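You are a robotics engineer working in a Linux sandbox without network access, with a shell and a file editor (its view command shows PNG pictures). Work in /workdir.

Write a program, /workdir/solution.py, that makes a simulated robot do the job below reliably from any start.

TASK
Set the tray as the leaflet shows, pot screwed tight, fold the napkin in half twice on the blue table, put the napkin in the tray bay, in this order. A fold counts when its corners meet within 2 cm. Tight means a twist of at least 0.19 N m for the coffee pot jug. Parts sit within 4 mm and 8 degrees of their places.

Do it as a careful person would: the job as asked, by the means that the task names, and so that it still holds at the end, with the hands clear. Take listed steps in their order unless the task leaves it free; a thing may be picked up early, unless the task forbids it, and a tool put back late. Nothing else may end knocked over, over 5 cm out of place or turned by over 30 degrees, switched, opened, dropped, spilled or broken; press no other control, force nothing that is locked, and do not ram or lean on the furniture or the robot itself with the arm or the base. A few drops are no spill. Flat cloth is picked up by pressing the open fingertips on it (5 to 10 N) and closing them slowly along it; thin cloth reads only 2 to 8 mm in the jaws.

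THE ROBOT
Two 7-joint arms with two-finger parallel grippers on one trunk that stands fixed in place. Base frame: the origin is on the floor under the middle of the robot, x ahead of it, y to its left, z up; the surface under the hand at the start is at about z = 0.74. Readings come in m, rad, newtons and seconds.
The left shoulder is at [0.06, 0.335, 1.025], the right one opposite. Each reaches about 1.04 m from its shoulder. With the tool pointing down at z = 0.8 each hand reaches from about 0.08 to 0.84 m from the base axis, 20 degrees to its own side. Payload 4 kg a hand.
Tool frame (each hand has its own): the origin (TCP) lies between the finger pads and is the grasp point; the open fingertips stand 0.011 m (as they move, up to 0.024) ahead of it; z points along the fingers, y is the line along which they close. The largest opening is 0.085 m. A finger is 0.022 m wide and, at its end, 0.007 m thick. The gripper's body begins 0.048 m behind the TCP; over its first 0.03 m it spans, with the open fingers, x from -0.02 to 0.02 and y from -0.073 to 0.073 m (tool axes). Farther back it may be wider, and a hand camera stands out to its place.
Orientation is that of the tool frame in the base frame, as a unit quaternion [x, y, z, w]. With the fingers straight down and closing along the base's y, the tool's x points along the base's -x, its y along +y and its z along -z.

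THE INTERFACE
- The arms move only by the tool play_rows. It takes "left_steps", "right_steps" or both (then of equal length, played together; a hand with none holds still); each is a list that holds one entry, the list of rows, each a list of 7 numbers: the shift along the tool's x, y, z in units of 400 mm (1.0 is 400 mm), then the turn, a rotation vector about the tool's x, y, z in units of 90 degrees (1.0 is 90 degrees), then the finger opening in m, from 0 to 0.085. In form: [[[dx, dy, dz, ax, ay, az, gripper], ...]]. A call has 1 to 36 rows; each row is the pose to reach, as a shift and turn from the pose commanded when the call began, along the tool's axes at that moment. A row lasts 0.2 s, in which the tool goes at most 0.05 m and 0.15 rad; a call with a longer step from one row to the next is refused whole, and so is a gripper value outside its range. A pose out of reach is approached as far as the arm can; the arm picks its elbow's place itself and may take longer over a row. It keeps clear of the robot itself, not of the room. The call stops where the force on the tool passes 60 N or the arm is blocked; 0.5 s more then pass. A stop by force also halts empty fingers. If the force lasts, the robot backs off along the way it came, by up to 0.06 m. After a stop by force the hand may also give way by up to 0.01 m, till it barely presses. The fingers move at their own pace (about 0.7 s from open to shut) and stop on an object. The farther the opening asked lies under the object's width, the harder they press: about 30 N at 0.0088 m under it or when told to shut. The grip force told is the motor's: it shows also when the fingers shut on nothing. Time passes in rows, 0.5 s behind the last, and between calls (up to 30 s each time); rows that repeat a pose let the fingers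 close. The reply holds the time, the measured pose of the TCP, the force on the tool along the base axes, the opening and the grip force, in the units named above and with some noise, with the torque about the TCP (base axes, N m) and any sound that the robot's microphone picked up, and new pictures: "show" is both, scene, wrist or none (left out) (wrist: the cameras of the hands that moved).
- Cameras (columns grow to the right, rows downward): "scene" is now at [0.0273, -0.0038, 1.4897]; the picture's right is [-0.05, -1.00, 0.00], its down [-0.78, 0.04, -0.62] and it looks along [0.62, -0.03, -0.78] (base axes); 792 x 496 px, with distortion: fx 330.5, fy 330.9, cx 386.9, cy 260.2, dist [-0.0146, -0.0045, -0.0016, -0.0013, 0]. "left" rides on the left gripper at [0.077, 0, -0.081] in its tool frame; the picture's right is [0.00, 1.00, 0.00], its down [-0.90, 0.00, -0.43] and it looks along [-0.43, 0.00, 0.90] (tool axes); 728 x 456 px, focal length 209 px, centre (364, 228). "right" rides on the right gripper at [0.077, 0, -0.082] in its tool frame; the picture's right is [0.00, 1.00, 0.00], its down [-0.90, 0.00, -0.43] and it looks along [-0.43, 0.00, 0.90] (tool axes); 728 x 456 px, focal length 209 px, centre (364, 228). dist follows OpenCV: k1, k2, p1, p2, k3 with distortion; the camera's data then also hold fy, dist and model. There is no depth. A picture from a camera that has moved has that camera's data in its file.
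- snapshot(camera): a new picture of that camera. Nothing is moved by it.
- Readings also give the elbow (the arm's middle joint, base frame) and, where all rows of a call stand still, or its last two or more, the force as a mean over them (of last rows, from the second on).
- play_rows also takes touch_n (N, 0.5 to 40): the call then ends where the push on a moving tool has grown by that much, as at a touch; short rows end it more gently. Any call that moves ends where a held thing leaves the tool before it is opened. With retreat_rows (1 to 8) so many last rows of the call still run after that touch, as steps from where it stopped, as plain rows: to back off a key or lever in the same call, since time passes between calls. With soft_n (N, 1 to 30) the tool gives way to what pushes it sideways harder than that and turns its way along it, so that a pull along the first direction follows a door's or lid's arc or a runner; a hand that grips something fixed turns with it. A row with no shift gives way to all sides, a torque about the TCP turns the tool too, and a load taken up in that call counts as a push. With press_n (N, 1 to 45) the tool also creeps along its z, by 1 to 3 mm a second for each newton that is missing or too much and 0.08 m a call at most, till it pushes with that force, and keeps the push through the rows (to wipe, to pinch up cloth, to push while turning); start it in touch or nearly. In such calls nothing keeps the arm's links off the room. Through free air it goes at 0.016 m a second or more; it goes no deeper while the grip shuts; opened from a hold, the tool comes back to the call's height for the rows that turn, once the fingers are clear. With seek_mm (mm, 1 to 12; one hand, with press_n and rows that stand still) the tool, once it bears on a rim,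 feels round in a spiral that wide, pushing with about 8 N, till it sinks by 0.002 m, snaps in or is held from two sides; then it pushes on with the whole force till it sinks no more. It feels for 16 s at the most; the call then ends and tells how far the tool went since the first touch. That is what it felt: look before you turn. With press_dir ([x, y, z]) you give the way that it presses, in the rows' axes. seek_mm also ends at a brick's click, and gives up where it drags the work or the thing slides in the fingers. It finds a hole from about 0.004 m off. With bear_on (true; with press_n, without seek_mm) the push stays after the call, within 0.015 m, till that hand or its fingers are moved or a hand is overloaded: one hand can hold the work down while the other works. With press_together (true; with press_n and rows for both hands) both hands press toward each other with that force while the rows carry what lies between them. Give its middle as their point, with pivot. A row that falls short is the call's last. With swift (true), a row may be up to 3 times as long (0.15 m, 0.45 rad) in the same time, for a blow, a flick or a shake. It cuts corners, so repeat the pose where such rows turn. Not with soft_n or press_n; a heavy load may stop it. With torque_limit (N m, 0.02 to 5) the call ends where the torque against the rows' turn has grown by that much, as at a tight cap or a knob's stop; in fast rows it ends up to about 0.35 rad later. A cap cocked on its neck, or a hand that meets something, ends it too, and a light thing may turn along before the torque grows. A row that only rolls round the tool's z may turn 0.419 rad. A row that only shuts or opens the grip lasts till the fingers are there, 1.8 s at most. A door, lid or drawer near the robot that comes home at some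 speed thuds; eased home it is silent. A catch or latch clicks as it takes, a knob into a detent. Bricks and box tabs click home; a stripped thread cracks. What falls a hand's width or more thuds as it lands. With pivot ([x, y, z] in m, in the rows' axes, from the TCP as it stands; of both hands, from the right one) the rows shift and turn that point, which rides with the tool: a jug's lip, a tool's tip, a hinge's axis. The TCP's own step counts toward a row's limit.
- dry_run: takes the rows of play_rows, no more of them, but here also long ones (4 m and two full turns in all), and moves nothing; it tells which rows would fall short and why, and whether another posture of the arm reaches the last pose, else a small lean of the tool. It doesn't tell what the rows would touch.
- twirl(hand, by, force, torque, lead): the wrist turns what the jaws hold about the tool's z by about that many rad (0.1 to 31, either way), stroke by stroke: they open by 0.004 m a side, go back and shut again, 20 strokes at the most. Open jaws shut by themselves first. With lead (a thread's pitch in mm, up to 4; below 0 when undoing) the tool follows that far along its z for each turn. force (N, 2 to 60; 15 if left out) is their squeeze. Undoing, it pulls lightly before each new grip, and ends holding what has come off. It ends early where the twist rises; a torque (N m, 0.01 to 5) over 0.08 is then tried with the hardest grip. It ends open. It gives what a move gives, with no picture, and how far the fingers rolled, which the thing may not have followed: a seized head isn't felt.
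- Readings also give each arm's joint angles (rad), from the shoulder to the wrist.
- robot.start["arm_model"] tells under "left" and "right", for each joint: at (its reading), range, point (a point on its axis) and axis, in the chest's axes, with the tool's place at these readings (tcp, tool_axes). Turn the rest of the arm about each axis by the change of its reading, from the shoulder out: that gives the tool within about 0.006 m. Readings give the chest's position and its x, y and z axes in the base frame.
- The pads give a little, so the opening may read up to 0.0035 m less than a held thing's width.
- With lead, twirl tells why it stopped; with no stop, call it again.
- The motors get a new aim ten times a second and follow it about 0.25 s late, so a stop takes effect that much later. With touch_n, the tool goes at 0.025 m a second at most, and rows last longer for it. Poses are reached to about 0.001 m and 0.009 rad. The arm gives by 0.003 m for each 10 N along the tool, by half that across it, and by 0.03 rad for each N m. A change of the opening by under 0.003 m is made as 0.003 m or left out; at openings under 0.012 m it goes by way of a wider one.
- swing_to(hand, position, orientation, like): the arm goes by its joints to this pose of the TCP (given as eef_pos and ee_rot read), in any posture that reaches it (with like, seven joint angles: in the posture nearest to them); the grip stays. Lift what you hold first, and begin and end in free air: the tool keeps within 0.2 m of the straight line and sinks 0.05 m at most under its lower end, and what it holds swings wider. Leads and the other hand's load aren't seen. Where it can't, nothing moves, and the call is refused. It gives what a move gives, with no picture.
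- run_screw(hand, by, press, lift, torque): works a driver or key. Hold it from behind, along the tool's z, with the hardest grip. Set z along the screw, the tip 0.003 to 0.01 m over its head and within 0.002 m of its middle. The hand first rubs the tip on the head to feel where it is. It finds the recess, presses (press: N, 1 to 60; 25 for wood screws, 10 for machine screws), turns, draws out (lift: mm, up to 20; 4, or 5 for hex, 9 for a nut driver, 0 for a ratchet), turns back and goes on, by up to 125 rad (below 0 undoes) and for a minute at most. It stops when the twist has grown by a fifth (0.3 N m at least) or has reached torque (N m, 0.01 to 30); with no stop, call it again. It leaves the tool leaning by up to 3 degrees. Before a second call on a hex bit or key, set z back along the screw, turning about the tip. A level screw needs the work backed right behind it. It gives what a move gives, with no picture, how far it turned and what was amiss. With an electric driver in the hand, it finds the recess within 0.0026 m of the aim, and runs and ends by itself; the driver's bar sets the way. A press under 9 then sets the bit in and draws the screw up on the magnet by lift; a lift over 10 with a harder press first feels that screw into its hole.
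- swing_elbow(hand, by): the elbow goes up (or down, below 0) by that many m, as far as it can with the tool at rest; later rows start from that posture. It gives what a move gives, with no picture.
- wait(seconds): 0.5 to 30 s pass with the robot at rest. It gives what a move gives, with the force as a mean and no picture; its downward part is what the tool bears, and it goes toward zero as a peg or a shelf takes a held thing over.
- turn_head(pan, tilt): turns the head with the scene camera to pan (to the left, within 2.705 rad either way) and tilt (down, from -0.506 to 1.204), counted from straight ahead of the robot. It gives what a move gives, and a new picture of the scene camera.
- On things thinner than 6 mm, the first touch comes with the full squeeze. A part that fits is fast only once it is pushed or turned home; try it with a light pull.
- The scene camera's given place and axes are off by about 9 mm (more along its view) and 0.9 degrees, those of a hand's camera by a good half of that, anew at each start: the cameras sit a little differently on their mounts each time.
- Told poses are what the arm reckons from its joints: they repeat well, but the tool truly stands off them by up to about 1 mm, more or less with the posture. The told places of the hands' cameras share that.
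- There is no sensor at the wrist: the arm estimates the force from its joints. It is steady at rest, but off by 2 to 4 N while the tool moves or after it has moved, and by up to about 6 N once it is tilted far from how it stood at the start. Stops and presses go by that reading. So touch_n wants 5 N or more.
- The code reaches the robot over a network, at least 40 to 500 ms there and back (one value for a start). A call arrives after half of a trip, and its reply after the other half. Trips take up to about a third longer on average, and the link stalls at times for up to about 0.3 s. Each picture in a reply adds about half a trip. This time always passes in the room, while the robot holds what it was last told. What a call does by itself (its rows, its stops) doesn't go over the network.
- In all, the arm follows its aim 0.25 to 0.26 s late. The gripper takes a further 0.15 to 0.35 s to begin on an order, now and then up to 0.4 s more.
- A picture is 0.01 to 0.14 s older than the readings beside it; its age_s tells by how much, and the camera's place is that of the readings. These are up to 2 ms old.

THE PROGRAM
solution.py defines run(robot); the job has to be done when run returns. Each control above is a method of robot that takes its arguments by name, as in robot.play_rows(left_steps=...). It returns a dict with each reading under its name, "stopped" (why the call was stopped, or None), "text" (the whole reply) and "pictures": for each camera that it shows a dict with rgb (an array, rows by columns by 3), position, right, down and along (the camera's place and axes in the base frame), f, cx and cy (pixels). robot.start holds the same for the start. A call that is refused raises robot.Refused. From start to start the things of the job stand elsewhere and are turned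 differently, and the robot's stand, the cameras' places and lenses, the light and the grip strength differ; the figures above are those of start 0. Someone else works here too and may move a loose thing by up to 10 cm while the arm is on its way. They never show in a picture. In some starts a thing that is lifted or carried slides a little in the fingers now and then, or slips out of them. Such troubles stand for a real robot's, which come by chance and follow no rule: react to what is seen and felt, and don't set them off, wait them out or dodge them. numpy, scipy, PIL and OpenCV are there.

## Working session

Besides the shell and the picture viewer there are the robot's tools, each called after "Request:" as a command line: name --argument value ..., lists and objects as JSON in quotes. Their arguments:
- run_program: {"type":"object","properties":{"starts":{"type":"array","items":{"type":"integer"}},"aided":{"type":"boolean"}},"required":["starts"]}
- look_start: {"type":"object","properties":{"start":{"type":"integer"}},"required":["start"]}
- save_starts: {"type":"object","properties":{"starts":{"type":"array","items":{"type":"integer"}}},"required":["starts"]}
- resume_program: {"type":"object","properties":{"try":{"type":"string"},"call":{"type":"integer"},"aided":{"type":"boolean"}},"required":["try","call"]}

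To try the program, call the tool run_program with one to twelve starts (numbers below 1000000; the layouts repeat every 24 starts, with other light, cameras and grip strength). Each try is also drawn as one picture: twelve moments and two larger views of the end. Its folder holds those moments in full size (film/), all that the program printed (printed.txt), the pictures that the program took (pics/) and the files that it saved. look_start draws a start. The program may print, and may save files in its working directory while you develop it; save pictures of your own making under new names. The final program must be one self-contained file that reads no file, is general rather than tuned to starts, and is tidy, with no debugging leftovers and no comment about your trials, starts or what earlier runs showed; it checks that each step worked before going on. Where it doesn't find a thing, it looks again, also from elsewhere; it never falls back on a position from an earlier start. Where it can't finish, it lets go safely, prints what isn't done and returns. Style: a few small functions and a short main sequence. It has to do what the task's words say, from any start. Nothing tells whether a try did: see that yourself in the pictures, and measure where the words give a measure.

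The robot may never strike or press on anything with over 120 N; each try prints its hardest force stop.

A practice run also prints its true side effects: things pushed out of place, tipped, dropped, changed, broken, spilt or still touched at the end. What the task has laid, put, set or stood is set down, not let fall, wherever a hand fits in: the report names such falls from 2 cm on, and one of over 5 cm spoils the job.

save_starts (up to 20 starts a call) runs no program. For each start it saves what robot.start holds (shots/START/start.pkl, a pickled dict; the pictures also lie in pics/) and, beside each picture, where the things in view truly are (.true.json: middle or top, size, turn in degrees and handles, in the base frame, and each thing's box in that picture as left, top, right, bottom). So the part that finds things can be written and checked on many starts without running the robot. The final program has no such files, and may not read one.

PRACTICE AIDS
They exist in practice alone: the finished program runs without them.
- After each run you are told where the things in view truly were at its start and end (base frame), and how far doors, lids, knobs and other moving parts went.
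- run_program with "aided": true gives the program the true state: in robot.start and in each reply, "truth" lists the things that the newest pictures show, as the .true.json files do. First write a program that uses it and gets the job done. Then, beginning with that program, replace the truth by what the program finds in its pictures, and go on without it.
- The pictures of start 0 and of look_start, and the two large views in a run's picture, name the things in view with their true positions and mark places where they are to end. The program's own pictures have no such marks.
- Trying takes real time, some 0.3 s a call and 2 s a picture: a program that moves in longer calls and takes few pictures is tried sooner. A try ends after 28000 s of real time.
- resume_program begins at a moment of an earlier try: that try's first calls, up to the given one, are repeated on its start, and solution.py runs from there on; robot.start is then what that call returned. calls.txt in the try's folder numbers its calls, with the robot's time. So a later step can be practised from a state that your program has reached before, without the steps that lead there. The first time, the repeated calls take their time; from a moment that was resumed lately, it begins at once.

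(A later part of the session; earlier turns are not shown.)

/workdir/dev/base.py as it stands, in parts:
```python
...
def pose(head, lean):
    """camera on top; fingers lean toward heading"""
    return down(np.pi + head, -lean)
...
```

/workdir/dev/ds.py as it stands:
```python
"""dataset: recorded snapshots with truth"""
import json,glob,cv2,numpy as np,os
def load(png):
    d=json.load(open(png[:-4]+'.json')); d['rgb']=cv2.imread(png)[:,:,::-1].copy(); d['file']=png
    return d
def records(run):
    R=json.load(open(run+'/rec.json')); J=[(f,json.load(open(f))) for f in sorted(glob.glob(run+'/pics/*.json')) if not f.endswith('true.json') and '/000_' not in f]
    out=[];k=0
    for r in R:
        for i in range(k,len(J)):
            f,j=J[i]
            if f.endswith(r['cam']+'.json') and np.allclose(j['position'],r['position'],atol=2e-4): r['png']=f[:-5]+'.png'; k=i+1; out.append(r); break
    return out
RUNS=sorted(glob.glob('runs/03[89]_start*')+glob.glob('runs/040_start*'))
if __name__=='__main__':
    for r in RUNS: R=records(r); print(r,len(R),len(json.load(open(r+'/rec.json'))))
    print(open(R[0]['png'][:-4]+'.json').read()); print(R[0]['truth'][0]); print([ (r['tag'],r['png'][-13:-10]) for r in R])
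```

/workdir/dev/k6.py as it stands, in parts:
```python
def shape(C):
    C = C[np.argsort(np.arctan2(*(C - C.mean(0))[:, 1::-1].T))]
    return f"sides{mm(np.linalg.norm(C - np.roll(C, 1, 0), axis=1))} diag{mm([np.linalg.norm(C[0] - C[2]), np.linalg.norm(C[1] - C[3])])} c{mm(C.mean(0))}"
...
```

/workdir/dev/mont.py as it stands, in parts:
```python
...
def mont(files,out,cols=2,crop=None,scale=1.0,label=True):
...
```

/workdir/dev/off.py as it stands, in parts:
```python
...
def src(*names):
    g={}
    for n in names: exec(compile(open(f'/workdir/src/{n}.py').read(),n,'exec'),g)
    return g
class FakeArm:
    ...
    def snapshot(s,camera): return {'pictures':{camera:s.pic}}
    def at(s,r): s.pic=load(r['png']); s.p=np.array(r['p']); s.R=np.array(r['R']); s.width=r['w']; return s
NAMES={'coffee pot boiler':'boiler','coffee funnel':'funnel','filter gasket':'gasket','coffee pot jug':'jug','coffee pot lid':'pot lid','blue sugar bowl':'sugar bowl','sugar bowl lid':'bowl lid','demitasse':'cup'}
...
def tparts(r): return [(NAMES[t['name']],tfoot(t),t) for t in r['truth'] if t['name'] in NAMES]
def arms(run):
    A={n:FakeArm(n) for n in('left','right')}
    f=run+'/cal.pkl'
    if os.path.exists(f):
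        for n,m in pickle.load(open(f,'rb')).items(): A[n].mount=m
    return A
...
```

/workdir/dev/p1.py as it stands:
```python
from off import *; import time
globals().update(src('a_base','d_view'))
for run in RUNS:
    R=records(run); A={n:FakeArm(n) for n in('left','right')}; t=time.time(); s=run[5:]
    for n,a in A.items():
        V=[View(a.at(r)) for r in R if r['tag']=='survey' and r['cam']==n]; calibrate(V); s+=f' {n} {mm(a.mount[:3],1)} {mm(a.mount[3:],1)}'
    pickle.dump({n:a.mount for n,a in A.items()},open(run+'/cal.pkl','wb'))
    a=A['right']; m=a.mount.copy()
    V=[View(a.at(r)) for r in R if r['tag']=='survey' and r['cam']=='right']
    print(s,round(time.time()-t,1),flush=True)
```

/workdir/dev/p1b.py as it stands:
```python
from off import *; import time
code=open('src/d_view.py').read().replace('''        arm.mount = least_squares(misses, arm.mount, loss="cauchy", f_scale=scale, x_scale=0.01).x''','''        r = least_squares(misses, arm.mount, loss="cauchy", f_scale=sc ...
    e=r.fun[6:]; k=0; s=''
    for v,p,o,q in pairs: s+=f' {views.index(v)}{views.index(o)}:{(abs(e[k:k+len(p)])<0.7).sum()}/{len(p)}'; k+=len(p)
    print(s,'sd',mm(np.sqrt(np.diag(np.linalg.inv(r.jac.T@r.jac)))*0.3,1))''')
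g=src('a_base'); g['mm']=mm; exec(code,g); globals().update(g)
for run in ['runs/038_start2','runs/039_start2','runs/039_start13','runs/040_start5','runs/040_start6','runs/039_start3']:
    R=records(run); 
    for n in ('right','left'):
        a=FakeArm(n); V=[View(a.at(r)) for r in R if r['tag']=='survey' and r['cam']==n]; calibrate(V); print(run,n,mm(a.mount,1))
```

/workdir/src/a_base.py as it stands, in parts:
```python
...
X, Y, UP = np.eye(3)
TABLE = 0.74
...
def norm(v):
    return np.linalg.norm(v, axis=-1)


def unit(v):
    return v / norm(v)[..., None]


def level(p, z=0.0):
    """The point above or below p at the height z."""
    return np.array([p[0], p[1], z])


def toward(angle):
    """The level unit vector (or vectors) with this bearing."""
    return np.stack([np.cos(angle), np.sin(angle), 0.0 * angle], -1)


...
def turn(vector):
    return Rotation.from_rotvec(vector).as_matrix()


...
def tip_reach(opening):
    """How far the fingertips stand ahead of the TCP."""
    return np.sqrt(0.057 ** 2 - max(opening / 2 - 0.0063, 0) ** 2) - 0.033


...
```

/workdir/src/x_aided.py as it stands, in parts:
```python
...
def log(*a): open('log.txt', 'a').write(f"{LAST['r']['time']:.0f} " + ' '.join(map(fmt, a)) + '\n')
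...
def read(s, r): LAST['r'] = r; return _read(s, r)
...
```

View /workdir/v/m.png

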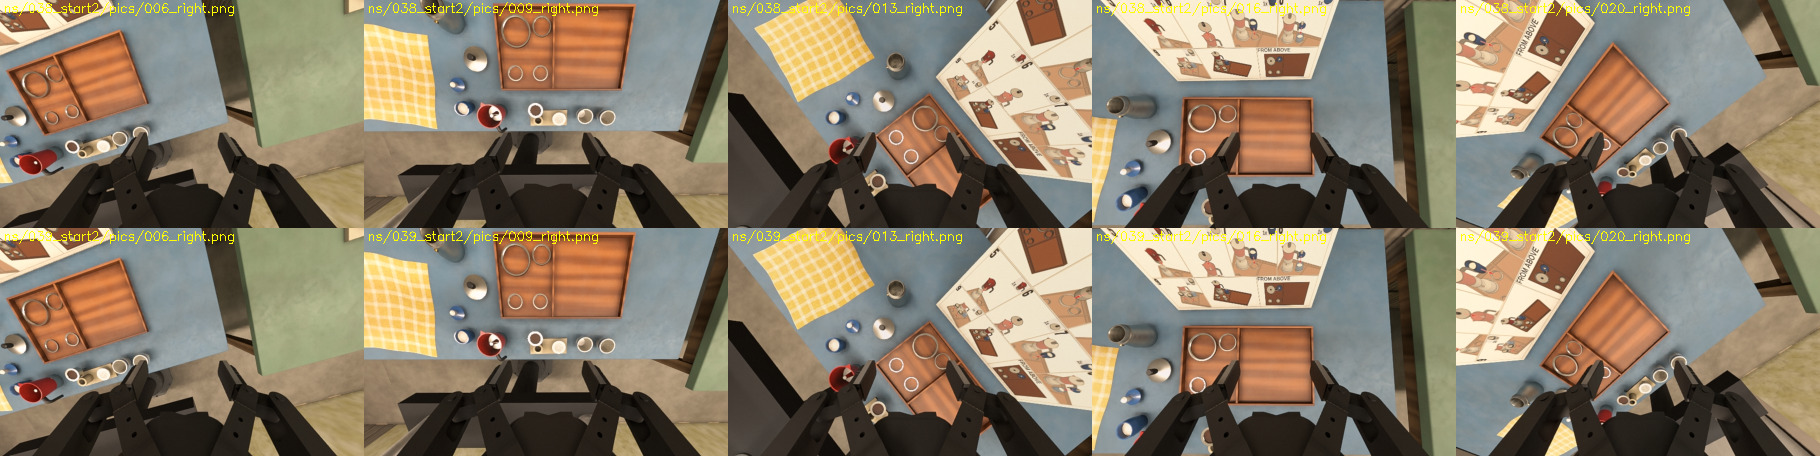

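```bash
cd /workdir; cat > src/d_view.py <<'EOF'
# ---------------------------------------------------------------- pictures

def hand_boxes(opening):
    """Boxes (least and most x, y, z in the tool frame) that fill one half of the gripper, its camera and the wrist."""
    pad, tip = opening * 500, tip_reach(opening) * 1000
    return np.array([(-11, 11, pad, pad + 7, tip - 6, tip), (-11, 11, pad, pad + 13, tip - 37, tip - 6),
                     (-17, 17, pad, pad + 32, -48, tip - 37), (-20, 20, 0, pad / 3 + 61, -78, -48),
                     (-55, 92, 0, 25, -110, -78), (-38, 38, 0, 60, -110, -78),
                     (-45, 85, 0, 45, -180, -150)]).reshape(-1, 3, 2) / 1000


class Grid:
    """Level square cells around a point; rows run along x and columns along y."""

    def __init__(self, middle, reach, cell):
        self.cell, half = cell, np.ceil(np.broadcast_to(reach, 2) / cell)
        self.corner, self.shape = level(middle[:2] - half * cell), tuple(2 * half.astype(int) + 1)

    def places(self, rows, columns, z=0.0):
        return self.corner + np.stack([rows, columns, 0 * rows], -1) * self.cell + z * UP


class View:
    """A picture from a hand's camera."""

    def __init__(self, arm):
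        picture = arm.robot.snapshot(camera=arm.name)["pictures"][arm.name]
        self.arm, self.rgb = arm, picture["rgb"].astype(np.float32)
        self.lens = np.array([[picture["f"], 0, picture["cx"]], [0, picture["f"], picture["cy"]], [0, 0, 1]])
        self.told_eye = np.array(picture["position"])
        self.told_axes = Rotation.from_matrix(np.column_stack([picture[k] for k in ("right", "down", "along")]))
        self.clear = np.ones(self.rgb.shape[:2], np.uint8)
        for box in hand_boxes(arm.width)[:4]:
            for half in (1, -1):
                corners = np.reshape(np.meshgrid(*box), (3, -1)).T * [1, half, 1]
                cv2.fillConvexPoly(self.clear, cv2.convexHull(np.int32(self.pixels(arm.p + corners @ arm.R.T))), 0)
        self.clear = cv2.erode(self.clear, np.ones((7, 7)), borderValue=0)

    def camera(self):
        """The camera's place and its matrix from directions to pixels, set right by what is known of its mount."""
        mount = self.arm.mount
        axes = self.told_axes.as_matrix() @ turn(mount[3:])
        return self.told_eye + self.told_axes.apply(mount[:3]), self.lens @ axes.T

    def pixels(self, points):
        eye, matrix = self.camera()
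        seen = (points - eye) @ matrix.T
        return seen[..., :2] / np.maximum(seen[..., 2:], 0.005) - PIXEL

    def rays(self, pixels):
        return unit(np.c_[pixels + PIXEL, np.ones(len(pixels))] @ np.linalg.inv(self.camera()[1]).T)

    def flat(self, image, grid, z):
        """An image of this view as it lies on the grid at the height z."""
        eye, matrix = self.camera()
        warp = matrix @ np.column_stack([grid.cell * Y, grid.cell * X, grid.corner + z * UP - eye])
        warp[:2] -= PIXEL * warp[2]
        return cv2.warpPerspective(image, warp, grid.shape[::-1], flags=cv2.INTER_CUBIC | cv2.WARP_INVERSE_MAP)


def calibrate(views):
    """Finds how the camera sits on its mount, from spots that two views share: their rays must cross."""
    arm, sift, spots, pairs = views[0].arm, cv2.SIFT_create(2500, contrastThreshold=0.008), [], []
    grid = Grid(level(np.mean([view.told_eye for view in views], 0)), (0.4, 0.5), 0.0012)
    for view in views:
        grey = cv2.convertScaleAbs(view.flat(view.rgb.mean(2), grid, TABLE))
        keys, looks = sift.detectAndCompute(grey, cv2.erode(view.flat(view.clear, grid, TABLE), np.ones((9, 9))))
        places = grid.places(*cv2.KeyPoint_convert(keys).T[::-1] - 0.25, TABLE)
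        for other, other_places, other_looks in spots:
            near = np.uint8(norm(places[:, None] - other_places) < 0.04)
            found = cv2.BFMatcher().knnMatch(looks, other_looks, k=2, mask=near)
            alike = np.array([(m[0].queryIdx, m[0].trainIdx) for m in found
                              if len(m) == 2 and m[0].distance < 0.7 * m[1].distance], int).reshape(-1, 2)
            pairs.append((view, view.pixels(places[alike[:, 0]]), other, other.pixels(other_places[alike[:, 1]])))
        spots.append((view, places, looks))

    def misses(mount):
        arm.mount, errors = mount, []
        for view, pixels, other, other_pixels in pairs:
            base, ray = unit(other.camera()[0] - view.camera()[0]), other.rays(other_pixels)
            normal = np.cross(base, view.rays(pixels))
            errors.append((normal * ray).sum(1) / np.hypot(norm(normal), norm(np.cross(base, ray))))
        return np.concatenate(errors) * views[0].lens[0, 0]

    for scale in (3, 1, 0.4):
        arm.mount = least_squares(misses, arm.mount, loss="cauchy", f_scale=scale, x_scale=0.01).x


PIXEL = 0.0
EOF
sed -i 's/^    for scale in (3, 1, 0.4):/    for scale in (3, 1, 0.4):/' src/d_view.py
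python - <<'EOF'
import re
s=open('/workdir/dev/p1b.py').read().replace("e=r.fun[6:]","e=r.fun").replace("'runs/039_start13',","'runs/038_start13','runs/039_start13',")
open('/workdir/dev/p1b.py','w').write(s)
EOF
time python dev/p1b.py
```

```text
 10:53/95 20:16/48 21:35/70 30:26/75 31:41/81 32:45/114 40:59/109 41:10/53 42:14/38 43:150/213 sd [0.4 0.4 0.5 1.0 0.9 0.4]
runs/038_start2 right [-0.5 3.1 -9.9 8.8 0.5 -1.5]
 10:540/646 20:291/373 21:305/368 30:216/281 31:256/300 32:214/303 40:452/597 41:625/694 42:325/452 43:185/259 sd [0.1 0.2 0.2 0.4 0.4 0.1]
runs/038_start2 left [-6.2 6.0 -7.3 -1.8 -6.8 2.6]
 10:43/90 20:6/46 21:38/74 30:19/75 31:47/86 32:49/120 40:64/116 41:10/45 42:8/44 43:140/201 sd [0.4 0.4 0.5 1.0 0.9 0.4]
runs/039_start2 right [-0.7 3.3 -10.9 9.4 1.1 -1.1]
 10:534/652 20:296/380 21:322/387 30:191/275 31:255/320 32:231/333 40:460/587 41:639/708 42:324/444 43:197/270 sd [0.1 0.2 0.2 0.4 0.4 0.1]
runs/039_start2 left [-6.4 6.0 -6.8 -1.3 -6.6 2.3]
 10:23/64 20:6/30 21:20/55 30:16/64 31:35/76 32:66/115 40:31/92 41:16/59 42:37/75 43:67/143 sd [0.5 0.5 0.6 1.0 0.8 0.6]
runs/038_start13 right [4.0 10.0 -10.0 3.0 9.1 8.9]
 10:310/399 20:293/383 21:272/372 30:226/313 31:263/362 32:426/545 40:339/498 41:314/431 42:383/492 43:347/459 sd [0.1 0.2 0.2 0.3 0.2 0.1]
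runs/038_start13 left [1.2 -1.3 -0.4 6.5 9.1 -3.3]
 10:25/69 20:5/34 21:20/59 30:25/67 31:39/92 32:64/151 40:33/107 41:11/47 42:29/65 43:71/131 sd [0.4 0.5 0.6 1.0 0.8 0.6]
runs/039_start13 right [3.8 8.3 -11.4 -2.0 9.4 8.5]
 10:345/425 20:275/372 21:261/351 30:236/328 31:263/353 32:381/502 40:365/510 41:324/429 42:377/489 43:308/426 sd [0.1 0.2 0.2 0.3 0.2 0.1]
runs/039_start13 left [1.1 -1.3 0.1 6.5 9.3 -2.8]
 10:61/108 20:36/65 21:133/204 30:29/84 31:135/211 32:170/249 40:57/120 41:16/63 42:13/32 43:114/167 sd [0.3 0.2 0.4 0.6 0.7 0.3]
runs/040_start5 right [0.1 0.0 -3.1 -0.4 -1.9 7.3]
 10:273/356 20:240/314 21:104/170 30:368/483 31:233/331 32:324/448 40:305/401 41:196/284 42:248/314 43:318/385 sd [0.2 0.2 0.2 0.4 0.4 0.2]
runs/040_start5 left [-0.3 6.0 4.4 -15.1 1.4 7.2]
 10:34/69 20:8/34 21:132/185 30:16/55 31:91/132 32:130/173 40:31/99 41:13/75 42:14/38 43:128/193 sd [0.3 0.3 0.4 0.7 0.7 0.5]
runs/040_start6 right [0.5 -2.8 1.2 5.9 2.0 1.9]
 10:349/465 20:273/359 21:184/295 30:243/364 31:169/279 32:292/404 40:401/507 41:276/387 42:296/418 43:238/374 sd [0.1 0.2 0.2 0.4 0.3 0.2]
runs/040_start6 left [4.3 0.1 3.1 3.2 -15.4 4.4]
 10:41/74 20:27/39 21:108/137 30:24/66 31:114/167 32:184/264 40:36/88 41:10/39 42:47/68 43:93/156 sd [0.3 0.3 0.4 0.5 0.5 0.5]
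runs/039_start3 right [-0.3 3.2 -11.7 1.6 1.6 -2.6]
 10:335/388 20:699/767 21:214/279 30:749/847 31:296/365 32:717/853 40:704/799 41:270/341 42:638/699 43:615/685 sd [0.1 0.2 0.1 0.3 0.2 0.1]
runs/039_start3 left [-2.1 -0.8 -9.8 4.0 -3.7 -9.4]
real	0m18.316s
user	0m21.610s
sys	0m1.637s
```

```bash
cd /workdir; python - <<'EOF'
s=open('src/d_view.py').read()
s=s.replace(' - PIXEL\n','\n').replace('pixels + PIXEL','pixels').replace('        warp[:2] -= PIXEL * warp[2]\n','').replace('PIXEL = 0.0\n','')
s=s.replace('''        self.lens = np.array([[picture["f"], 0, picture["cx"]], [0, picture["f"], picture["cy"]], [0, 0, 1]])''','''        self.lens = np.array([[picture["f"], 0, picture["cx"] - 0.5], [0, picture["f"], picture["cy"] - 0.5], [0, 0, 1]])''')
s=s.replace('''def calibrate(views):''','''def edge_field(view, grid, z):
    """The edges of the flattened picture as complex numbers: twice their direction, and size 1 along their crest."""
    image = cv2.GaussianBlur(np.log(view.flat(view.rgb, grid, z).clip(0) + 25), (0, 0), 0.8)
    slope = cv2.Sobel(image, -1, 0, 1, scale=0.125) + 1j * cv2.Sobel(image, -1, 1, 0, scale=0.125)
    crest = cv2.dilate((abs(slope) ** 2).sum(2), np.ones((5, 5)))
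    return (slope ** 2).sum(2) / (crest + 0.025 ** 2)


def calibrate(views):''')
open('src/d_view.py','w').write(s)
EOF
python dev/p1.py | awk '{print $1,$9,$10,$11,$12,$13,$14,$15}' | column -c 200
cat > dev/p2.py <<'EOF'
from off import *
globals().update(src('a_base','d_view'))
H=dict(zip(NAMES.values(),[64,49,6,70,34,36,30,44]))
acc={}
for run in RUNS[4:]:
    A=arms(run)
    for r in records(run):
        if r['cam']!='right': continue
        v=None
        for n,f,t in tparts(r):
            if t['tilt']>1: continue
            tag='held' if r['tag']=='held '+n and np.linalg.norm((f-r['p'])[:2])<0.04 else 'free' if r['tag'][:4]!='held' and (np.linalg.norm((f-r['p'])[:2])<0.13) else None
            if tag is None or (tag=='free' and any(np.linalg.norm((g-f)[:2])<0.01 and g[2]>f[2] for _,g,_ in tparts(r))): continue
            if len(acc.get((n,tag),[]))>=60 : continue
            v=v or View(A['right'].at(r)); g=Grid(f,0.046,0.0005); i,j=np.indices(g.shape); d=(i-i.mean())+1j*(j-j.mean()); b=np.round(abs(d)).astype(int).ravel(); u=np.exp(-2j*np.angle(d)); S=[];N=[]
            for z in np.arange(-4,H[n]+5):
                e=edge_field(v,g,f[2]+z/1e3); c=v.flat(v.clear,g,f[2]+z/1e3)
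                S.append(np.bincount(b,((e*u).real*c).ravel())[:90]); N.append(np.bincount(b,c.ravel())[:90])
            acc.setdefault((n,tag),[]).append(np.array(S)/(np.array(N)+5))
pickle.dump(acc,open('v/prof.pkl','wb'))
EOF
time python dev/p2.py
cat > dev/p2b.py <<'EOF'
from off import *
acc=pickle.load(open('v/prof.pkl','rb')); ims=[]
for tag in('free','held'):
  for n in NAMES.values():
    m=np.mean(acc[n,tag],0); im=cv2.applyColorMap(np.uint8(np.clip(m[::-1]/0.7,0,1)*255),cv2.COLORMAP_JET); im=cv2.resize(im,None,fx=3,fy=6,interpolation=cv2.INTER_NEAREST)
    im=cv2.copyMakeBorder(im,480-len(im),0,0,0,0)
    for r in range(0,45,5): cv2.putText(im,str(r),(r*6-3,478),0,0.35,(255,255,255),1)
    for z in range(0,75,5): cv2.putText(im,str(z),(0,480-(z+4)*6),0,0.35,(255,255,255),1)
    cv2.putText(im,f'{n} {tag} {len(acc[n,tag])}',(20,12),0,0.5,(255,255,255),1); ims.append(im)
    from scipy import ndimage
    pk=np.argwhere((m==ndimage.maximum_filter(m,(7,5)))&(m>0.2)); print(n,tag,[(int(j)/2,int(i)-4,round(float(m[i,j]),2)) for i,j in sorted(pk,key=lambda p:-m[p[0],p[1]])])
mont(ims,'v/m.png',8)
EOF
rm -f v/m.png; python dev/p2b.py
```

```text
boiler free [(21.0, 62, 0.35), (27.5, 55, 0.29), (26.5, 45, 0.26), (23.5, 65, 0.24), (35.0, 22, 0.23), (36.5, 10, 0.21), (36.0, 31, 0.21), (38.0, 26, 0.21), (19.5, 5, 0.21), (42.0, 10, 0.21)]
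funnel free [(16.5, 49, 0.35), (23.0, 51, 0.26)]
gasket free [(23.5, 6, 0.32), (28.0, -4, 0.24)]
jug free [(35.5, 70, 0.39), (27.0, 22, 0.36), (29.0, 4, 0.24), (31.5, 53, 0.21), (33.0, 47, 0.2)]
pot lid free [(36.0, 8, 0.3), (8.5, 32, 0.24)]
sugar bowl free [(20.0, 26, 0.36), (21.5, 32, 0.33), (24.5, 25, 0.31), (13.5, 29, 0.29), (16.5, 20, 0.28), (26.5, 8, 0.28), (27.0, 0, 0.27), (18.0, 14, 0.27)]
bowl lid free [(23.0, 8, 0.28), (8.5, 26, 0.24)]
cup free [(25.0, 43, 0.39), (21.0, 45, 0.38), (13.5, 5, 0.25)]
boiler held [(21.0, 57, 0.28), (27.5, 46, 0.28), (37.5, 3, 0.28), (15.0, 10, 0.27), (41.5, -4, 0.26), (21.5, 68, 0.25), (36.5, 22, 0.25), (36.5, 15, 0.24), (39.5, 24, 0.24), (34.0, 37, 0.23), (20.0, 44, 0.23), (33.5, 26, 0.22), (42.5, 23, 0.2)]
funnel held [(17.0, 48, 0.31), (23.5, 48, 0.28), (25.0, 46, 0.27), (41.0, 9, 0.24), (40.5, 4, 0.23), (23.0, 38, 0.23), (43.5, 6, 0.22), (40.5, 22, 0.22), (23.5, 30, 0.21), (28.0, 29, 0.2), (30.0, 39, 0.2)]
gasket held [(23.0, 4, 0.29), (16.5, 7, 0.25), (25.5, 1, 0.23), (22.0, -2, 0.23)]
jug held [(34.5, 69, 0.32), (27.0, 20, 0.27), (28.0, 4, 0.24), (26.5, 7, 0.24)]
pot lid held [(13.0, 24, 0.32), (36.5, 7, 0.29), (9.0, 31, 0.25), (18.0, 34, 0.22)]
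sugar bowl held [(20.5, 31, 0.34), (15.5, 22, 0.33), (25.0, 23, 0.33), (26.0, 4, 0.32), (22.0, 9, 0.31), (22.5, 27, 0.31), (24.0, 1, 0.31), (25.0, -3, 0.31), (16.5, 15, 0.31), (18.0, 20, 0.3), (18.5, 37, 0.29), (16.0, 37, 0.29), (22.5, 37, 0.29)]
bowl lid held [(23.5, 9, 0.28)]
cup held [(21.0, 46, 0.3), (24.5, 41, 0.29), (23.0, 43, 0.28), (13.5, 3, 0.27), (21.5, 27, 0.22), (18.5, 32, 0.21)]bash: column: command not found

real	1m19.723s
user	1m19.604s
sys	0m0.232s
```

View /workdir/v/m.png

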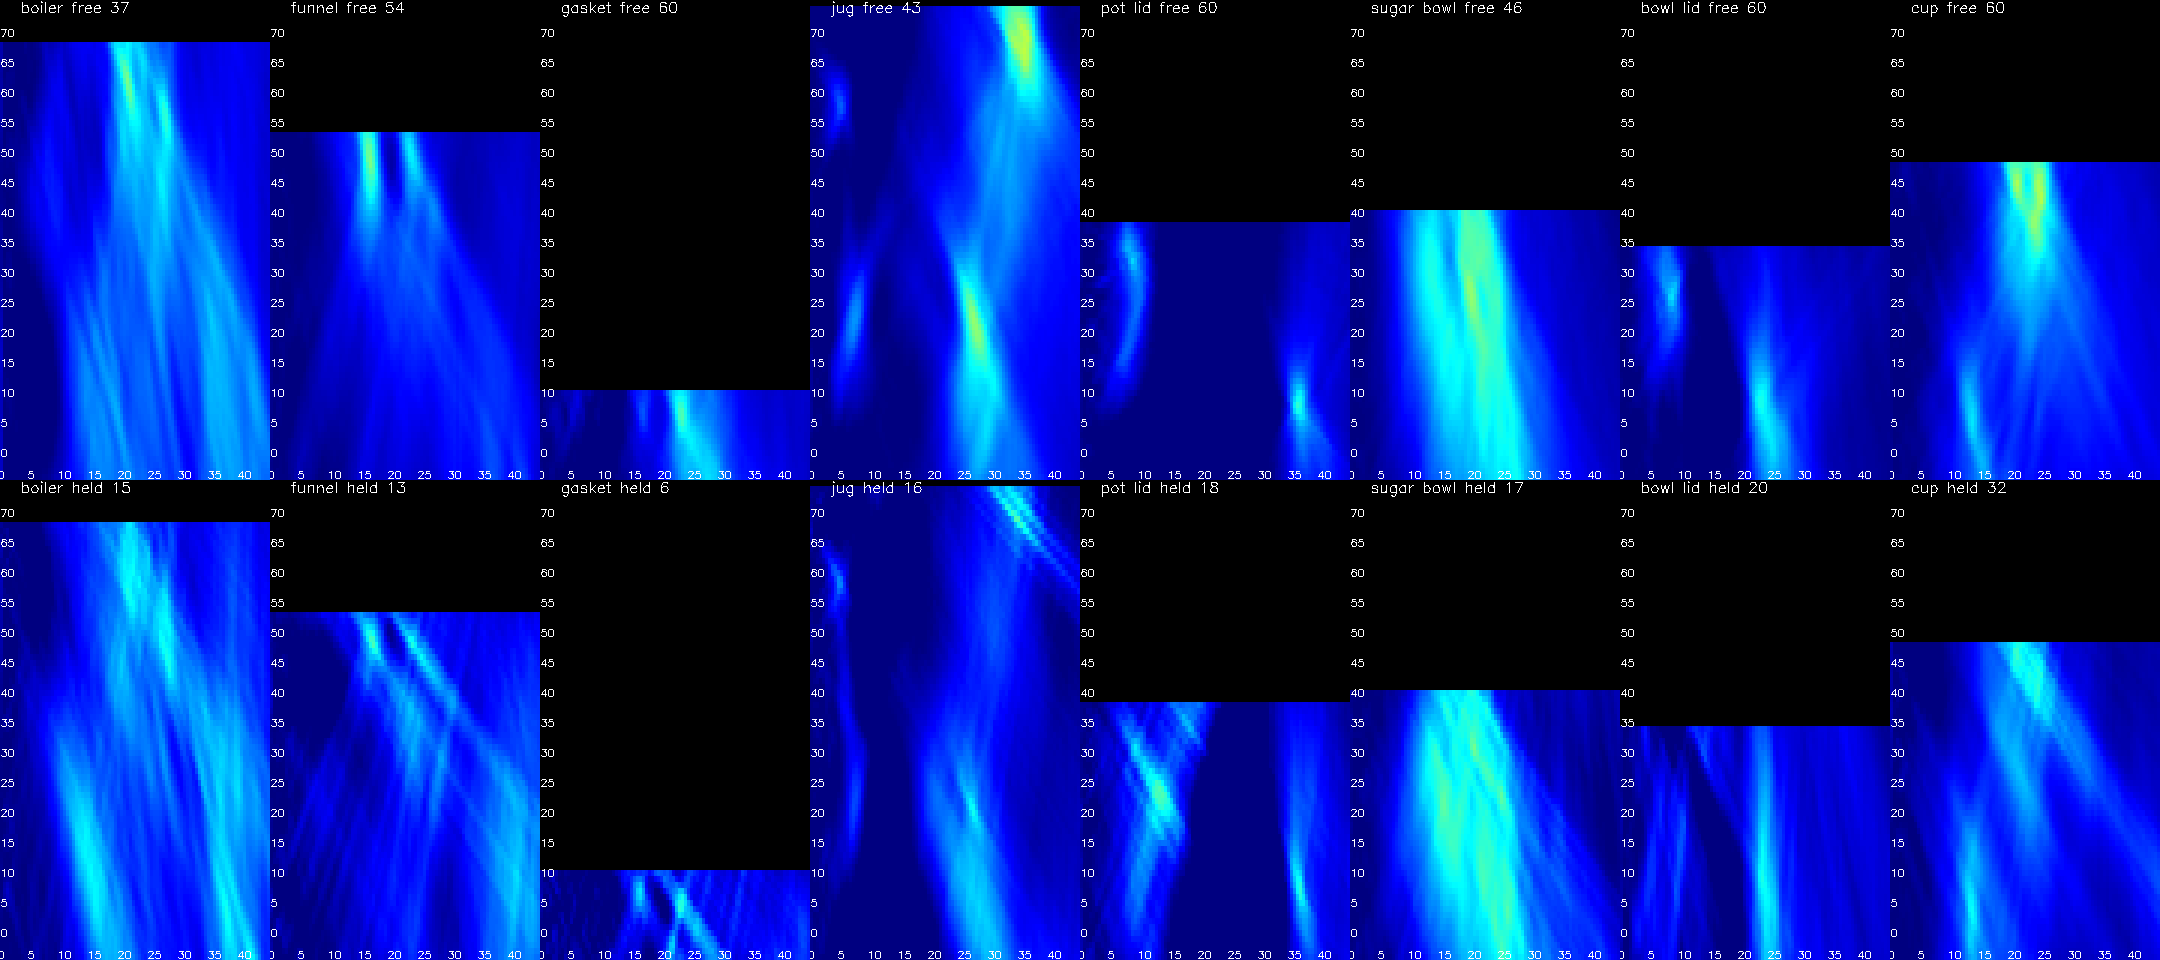

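```bash
cd /workdir; cat > dev/pm.py <<'EOF'
from off import *
globals().update(src('a_base','d_view'))
CIRC={'boiler':[(20.7,63.5),(23.5,64),(27,54)],'funnel':[(16.7,49),(23,49)],'gasket':[(23.3,6),(17,6)],'jug':[(35.5,70),(27,22),(4.5,58)],
 'pot lid':[(36,8),(8,33)],'sugar bowl':[(19,36),(23,36),(20,26),(25,24)],'bowl lid':[(23,8),(8.5,27)],'cup':[(25,43.5),(21,44),(13.5,5)]}
def outline(circles,n=40):
    a=np.arange(n)*2*np.pi/n
    return np.concatenate([np.stack([r/1e3*toward(a+k)+z/1e3*UP,r/1e3*toward(a+k+0.02)+z/1e3*UP],1) for k,(r,z) in enumerate(circles)])
def field(v,sig=0.9,k=5,eps=0.012):
    im=cv2.GaussianBlur(np.log(cv2.resize(v.rgb,None,fx=2,fy=2,interpolation=cv2.INTER_CUBIC).clip(0)+25),(0,0),sig)
    s=cv2.Sobel(im,-1,1,0,scale=0.125)+1j*cv2.Sobel(im,-1,0,1,scale=0.125)
    e=(s**2).sum(2)/(cv2.dilate((abs(s)**2).sum(2),np.ones((k,k)))+eps**2); c=cv2.resize(v.clear,None,fx=2,fy=2)
    v.edges=np.float32(np.dstack([e.real*c,e.imag*c,c])); return v
def sample(img,px): return cv2.remap(img,np.float32(px*2+0.5),None,cv2.INTER_LINEAR)
def terms(v,model,poses):
    pts=poses[:,None,None,:3]+(np.einsum('nij,mkj->nmki',turn(np.c_[poses[:,3:5],np.zeros(len(poses))]),model) if poses[:,3:].any() else model)
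    px=v.pixels(pts); d=(px[:,:,1]-px[:,:,0])@[1,1j]; d=(d/abs(d))**2; e=sample(v.edges,px[:,:,0])
    return -(e[...,0]*d.real+e[...,1]*d.imag),e[...,2]
def rate(views,model,poses):
    T=[terms(v,model,poses) for v in views]
    return sum(t[0].sum(1) for t in T)/(sum(t[1].sum(1) for t in T)+0.15*len(model))
def lattice(mid,reach,step): return mid+np.reshape(np.meshgrid(*[np.arange(-int(r/s+1e-6),int(r/s+1e-6)+1)*s for r,s in zip(reach,step)]),(len(mid),-1)).T
rng=np.random.default_rng(0)
def climb(f,poses,spread,rounds=7,n=150):
    s=f(poses)
    for k in range(rounds):
        top=np.argsort(-s)[:10]; new=poses[top].repeat(n//10,0)+rng.normal(size=(n,len(spread)))*spread*0.72**k
        poses,s=np.r_[poses[top],new],np.r_[s[top],f(new)]
    return poses[s.argmax()],s.max()
def cases(runs,near=0.13):
    for run in runs:
        A=arms(run)
        for r in records(run):
            if r['cam']!='right' or r['tag']=='survey': continue
            v=None
            for n,f,t in tparts(r):
                d=np.linalg.norm((f-r['p'])[:2])
                if r['tag'][5:]!=n or d>0.05 or t['tilt']>20: continue
                if any(np.linalg.norm((g-f)[:2])<0.01 and g[2]>f[2] for _,g,_ in tparts(r)): continue
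                v=v or field(View(A['right'].at(r))); yield run,r,v,n,f,t,'held' if r['tag'][:4]=='held' else 'hover' if f[2]<0.7425 or (n in('funnel','gasket') and f[2]<0.7605 and not any(m=='boiler' and np.linalg.norm((g-f)[:2])<0.01 for m,g,_ in tparts(r))) else 'set'
def overlay(v,model,pose,half=0.05,size=200,txt=''):
    c=v.pixels(pose[:3]+model[0,0,2]*UP); R=turn(np.r_[pose[3:5],0]); px=v.pixels(pose[:3]+model[:,0]@R.T); h=max(abs(px-c).max()*1.35,20); s=size/(2*h)
    im=cv2.warpAffine(np.uint8(v.rgb[:,:,::-1]),np.array([[s,0,size/2-s*c[0]],[0,s,size/2-s*c[1]]]),(size,size),flags=cv2.INTER_CUBIC)
    for p in (px-c)*s+size/2: cv2.circle(im,(int(round(p[0])),int(round(p[1]))),0,(0,255,0),1)
    cv2.putText(im,txt,(2,11),0,0.38,(0,255,255),1); return im
EOF
cat > dev/p3.py <<'EOF'
from pm import *
res={}; out=[]
for run,r,v,n,f,t,tag in cases(RUNS[4:]):
    m=outline(CIRC[n]); p,s=climb(lambda P:rate([v],m,P),lattice(np.r_[f,0,0],[.005,.005,0,0,0],[.001]*5),np.array([.001,.001,0,0,0]))
    q,s2=climb(lambda P:rate([v],m,P),lattice(p,[.002,.002,.008,0,0],[.001,.001,.002,1,1]),np.array([.001,.001,.002,0,0]))
    Rt=np.array(r['R']); x=unit(level(Rt[:,0])); B=np.array([x,np.cross(UP,x),UP])
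    res.setdefault((n,tag),[]).append(np.r_[B@(p[:3]-f)*1e3,s,B@(q[:3]-f)*1e3,s2]); out.append((run,r['png'],n,tag,p,t['tilt']))
np.set_printoptions(precision=2,suppress=True,linewidth=200)
for k in sorted(res): a=np.array(res[k])[:,[0,1,3,4,5,6,7]]; print(f'{k[0]:11s}{k[1]:6s}',len(a),'mean',a.mean(0),'sd',a.std(0),'min s',a[:,2].min().round(2))
pickle.dump(out,open('v/fits.pkl','wb'))
EOF
time python dev/p3.py
```

```text
boiler     held   18 mean [-0.12 -0.91  0.36 -0.17 -0.87  0.39  0.43] sd [2.12 1.2  0.05 1.99 1.25 2.35 0.05] min s 0.27
boiler     hover  18 mean [-0.11 -0.55  0.4   0.28 -0.48  2.18  0.46] sd [1.35 0.93 0.08 1.47 0.92 1.99 0.05] min s 0.21
boiler     set    19 mean [-0.57 -0.43  0.38 -0.4  -0.5   1.13  0.42] sd [1.75 1.32 0.06 1.8  1.23 2.42 0.04] min s 0.22
bowl lid   held   20 mean [ 0.39 -0.52  0.34  0.54 -0.58 -0.88  0.37] sd [1.58 0.85 0.05 1.75 0.76 3.58 0.04] min s 0.24
bowl lid   hover  17 mean [-0.04 -0.5   0.49 -0.11 -0.51 -0.33  0.51] sd [1.57 0.89 0.06 1.42 0.86 2.33 0.06] min s 0.36
bowl lid   set    23 mean [ 0.56 -0.57  0.44  0.51 -0.52 -0.49  0.46] sd [1.57 0.75 0.05 1.43 0.71 2.63 0.05] min s 0.37
cup        held   32 mean [-0.18 -0.42  0.42 -0.13 -0.43  0.22  0.48] sd [1.43 0.82 0.08 1.46 0.85 1.88 0.07] min s 0.29
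cup        hover  33 mean [ 0.05 -0.38  0.57 -0.08 -0.37 -0.38  0.61] sd [1.4  1.02 0.07 1.44 1.03 1.76 0.06] min s 0.36
cup        set    32 mean [-0.29 -0.39  0.57 -0.28 -0.4   0.08  0.61] sd [1.4  0.86 0.07 1.35 0.84 1.73 0.06] min s 0.37
funnel     held   18 mean [ 0.28 -0.31  0.44  0.65 -0.37  0.62  0.5 ] sd [1.93 1.05 0.06 1.76 0.86 2.34 0.05] min s 0.3
funnel     hover  18 mean [ 0.18 -0.44  0.57  0.16 -0.47 -0.13  0.61] sd [1.49 0.9  0.07 1.4  0.87 1.75 0.03] min s 0.39
funnel     set    18 mean [ 0.39 -0.15  0.4   0.72 -0.13  0.83  0.43] sd [1.39 0.93 0.05 1.35 0.87 2.   0.03] min s 0.25
gasket     held   18 mean [ 0.13 -0.65  0.37 -1.22 -0.41 -2.39  0.45] sd [1.89 1.   0.07 1.87 1.04 2.19 0.04] min s 0.22
gasket     hover  18 mean [ 0.08 -0.18  0.53 -0.46 -0.2  -1.61  0.61] sd [1.51 0.99 0.1  1.46 0.89 1.92 0.04] min s 0.29
gasket     set    18 mean [ 0.08 -0.26  0.45 -0.3  -0.28 -1.15  0.49] sd [1.59 1.09 0.07 1.45 1.07 1.93 0.03] min s 0.27
jug        held   17 mean [-0.12 -0.31  0.31 -0.87 -0.32 -1.71  0.37] sd [1.69 0.94 0.03 2.12 0.82 2.69 0.02] min s 0.24
jug        hover  18 mean [-0.15 -0.64  0.41 -0.33 -0.63 -0.44  0.46] sd [1.66 0.75 0.05 2.11 0.79 3.78 0.03] min s 0.29
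pot lid    held   18 mean [ 0.54 -0.15  0.34  0.52 -0.29  0.68  0.41] sd [1.62 0.76 0.07 1.37 0.87 1.93 0.04] min s 0.19
pot lid    hover  19 mean [-0.25 -0.13  0.47  0.26 -0.11  1.26  0.52] sd [1.44 0.94 0.07 1.34 0.86 1.77 0.06] min s 0.35
pot lid    set    18 mean [-0.33  0.18  0.42  0.57  0.08  2.45  0.46] sd [1.49 1.21 0.06 1.5  1.16 2.84 0.05] min s 0.32
sugar bowl held   17 mean [ 0.31 -0.5   0.33  0.35 -0.71 -4.1   0.37] sd [1.53 1.17 0.07 1.9  1.14 4.43 0.08] min s 0.24
sugar bowl hover  18 mean [ 0.29 -0.24  0.41 -0.51 -0.34 -2.93  0.44] sd [1.61 0.87 0.05 1.59 0.79 2.03 0.07] min s 0.31
sugar bowl set    17 mean [ 0.07 -0.5   0.42  0.32 -0.53 -0.47  0.44] sd [1.57 0.85 0.08 1.31 0.89 3.19 0.09] min s 0.31
real	0m58.470s
user	0m57.528s
sys	0m1.708s
```

```bash
cd /workdir; cat > dev/p3b.py <<'EOF'
from pm import *
F={(png,n):p for run,png,n,tag,p,t in pickle.load(open('v/fits.pkl','rb')) if tag!='held'}
np.set_printoptions(precision=2,suppress=True,linewidth=200)
for run in RUNS[4:]:
    E=[];W=[]
    for r in records(run):
        for n,f,t in tparts(r):
            if (r['png'],n) in F and n in('cup','funnel','gasket','bowl lid','pot lid') and np.linalg.norm(F[r['png'],n][:3]-f)<0.01:
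                x=unit(level(np.array(r['R'])[:,0])); e=(F[r['png'],n][:3]-f)*1e3; E.append([e@x,e@np.cross(UP,x)]); W.append(e[:2])
    print(run[5:],len(E),np.mean(E,0),np.std(E,0),'world',np.mean(W,0),np.std(W,0),mm(arms(run)['right'].mount,1))
EOF
python dev/p3b.py
```

```text
039_start0 12 [0.32 0.14] [0.18 0.59] world [0.38 0.31] [0.25 0.45] [-2.1 -0.5 5.1 -0.5 2.5 4.6]
039_start10 14 [ 2.49 -0.3 ] [0.47 0.96] world [2.33 1.1 ] [0.63 0.6 ] [-0.0 0.7 4.3 3.0 2.7 1.9]
039_start13 12 [-1.97 -0.74] [0.39 0.3 ] world [-1.35 -1.58] [0.32 0.48] [3.0 8.5 -11.4 -0.2 9.9 8.8]
039_start2 12 [-0.17  0.01] [0.37 1.12] world [-0.23  0.05] [0.63 0.98] [-0.6 1.5 -11.1 7.1 -0.2 -1.4]
039_start3 12 [-0.79 -1.24] [0.66 0.33] world [-0.67 -1.39] [0.46 0.36] [-0.6 2.6 -12.3 1.7 0.8 -2.0]
039_start9 6 [ 0.4  -0.31] [0.6  0.28] world [ 0.51 -0.22] [0.51 0.35] [-2.3 -0.6 -7.2 -1.4 -1.9 -1.8]
040_start1 12 [-1.57  0.85] [0.63 0.45] world [-1.81  0.18] [0.66 0.24] [3.0 -2.3 -6.9 -1.3 -3.7 -2.2]
040_start11 12 [ 1.36 -0.38] [0.39 0.48] world [1.43 0.14] [0.36 0.45] [2.7 7.7 6.4 -2.7 -13.1 2.8]
040_start12 12 [-1.54 -0.45] [0.48 0.38] world [-1.25 -1.  ] [0.49 0.38] [1.2 -4.9 3.0 6.7 2.4 -4.4]
040_start14 12 [ 0.57 -0.51] [0.29 0.56] world [ 0.82 -0.25] [0.2  0.46] [1.6 3.8 1.8 -3.2 -2.4 2.9]
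040_start15 12 [ 0.07 -1.55] [0.42 0.37] world [ 0.74 -1.35] [0.47 0.33] [1.1 -5.0 -2.8 5.1 -4.9 0.3]
040_start16 12 [-1.61 -1.27] [0.67 0.43] world [-1.08 -1.78] [0.43 0.56] [-7.9 -0.9 -4.8 5.2 3.5 -1.9]
040_start17 12 [3.08 1.07] [0.39 0.66] world [2.71 1.56] [0.68 0.98] [-0.6 -5.1 0.6 -1.3 2.3 -9.5]
040_start4 12 [0.78 0.88] [0.49 0.34] world [0.47 1.04] [0.45 0.49] [-2.5 2.9 -9.1 -10.5 -0.0 4.9]
040_start5 14 [-0.29  0.47] [0.45 0.35] world [-0.46  0.39] [0.38 0.34] [-0.8 -0.7 -2.8 0.1 -1.7 7.5]
040_start6 12 [-0.91  0.13] [0.52 0.43] world [-0.96 -0.17] [0.52 0.28] [-0.5 -3.9 0.8 5.4 2.8 1.7]
040_start7 12 [ 1.4  -1.73] [0.6  0.54] world [ 1.8 -1. ] [0.68 0.95] [-0.1 -5.7 2.8 -0.9 8.1 4.9]
040_start8 12 [-1.22 -0.61] [0.55 0.47] world [-0.79 -0.93] [0.7  0.63] [2.7 4.8 -2.0 17.4 0.9 -9.6]
```

```bash
cd /workdir; cat > dev/p4.py <<'EOF'
from pm import *
ims=[]
for run in ['runs/039_start0','runs/040_start17','runs/039_start13']:
    A=arms(run); r=[r for r in records(run) if r['tag']=='survey' and r['cam']=='right'][3 if 'start0' not in run else 2]; a=A['right'].at(r); v=View(a); print(r['w'],tip_reach(r['w']))
    im=cv2.resize(np.uint8(255*(v.rgb[235:375,170:560,::-1]/255)**0.6),None,fx=4,fy=4,interpolation=cv2.INTER_CUBIC)
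    for box in hand_boxes(a.width)[:2]:
        for h in(1,-1):
            for p in v.pixels(a.p+(np.reshape(np.meshgrid(*box),(3,-1)).T*[1,h,1])@a.R.T): cv2.circle(im,(int((p[0]-170+.5)*4),int((p[1]-235+.5)*4)),2,(0,255,0),-1)
    ims.append(im)
mont(ims,'v/m.png',1)
EOF
rm -f v/m.png; python dev/p4.py
```

```text
0.0851 0.010987924479338648
0.085 0.011029081298614442
0.0851 0.010987924479338648
```

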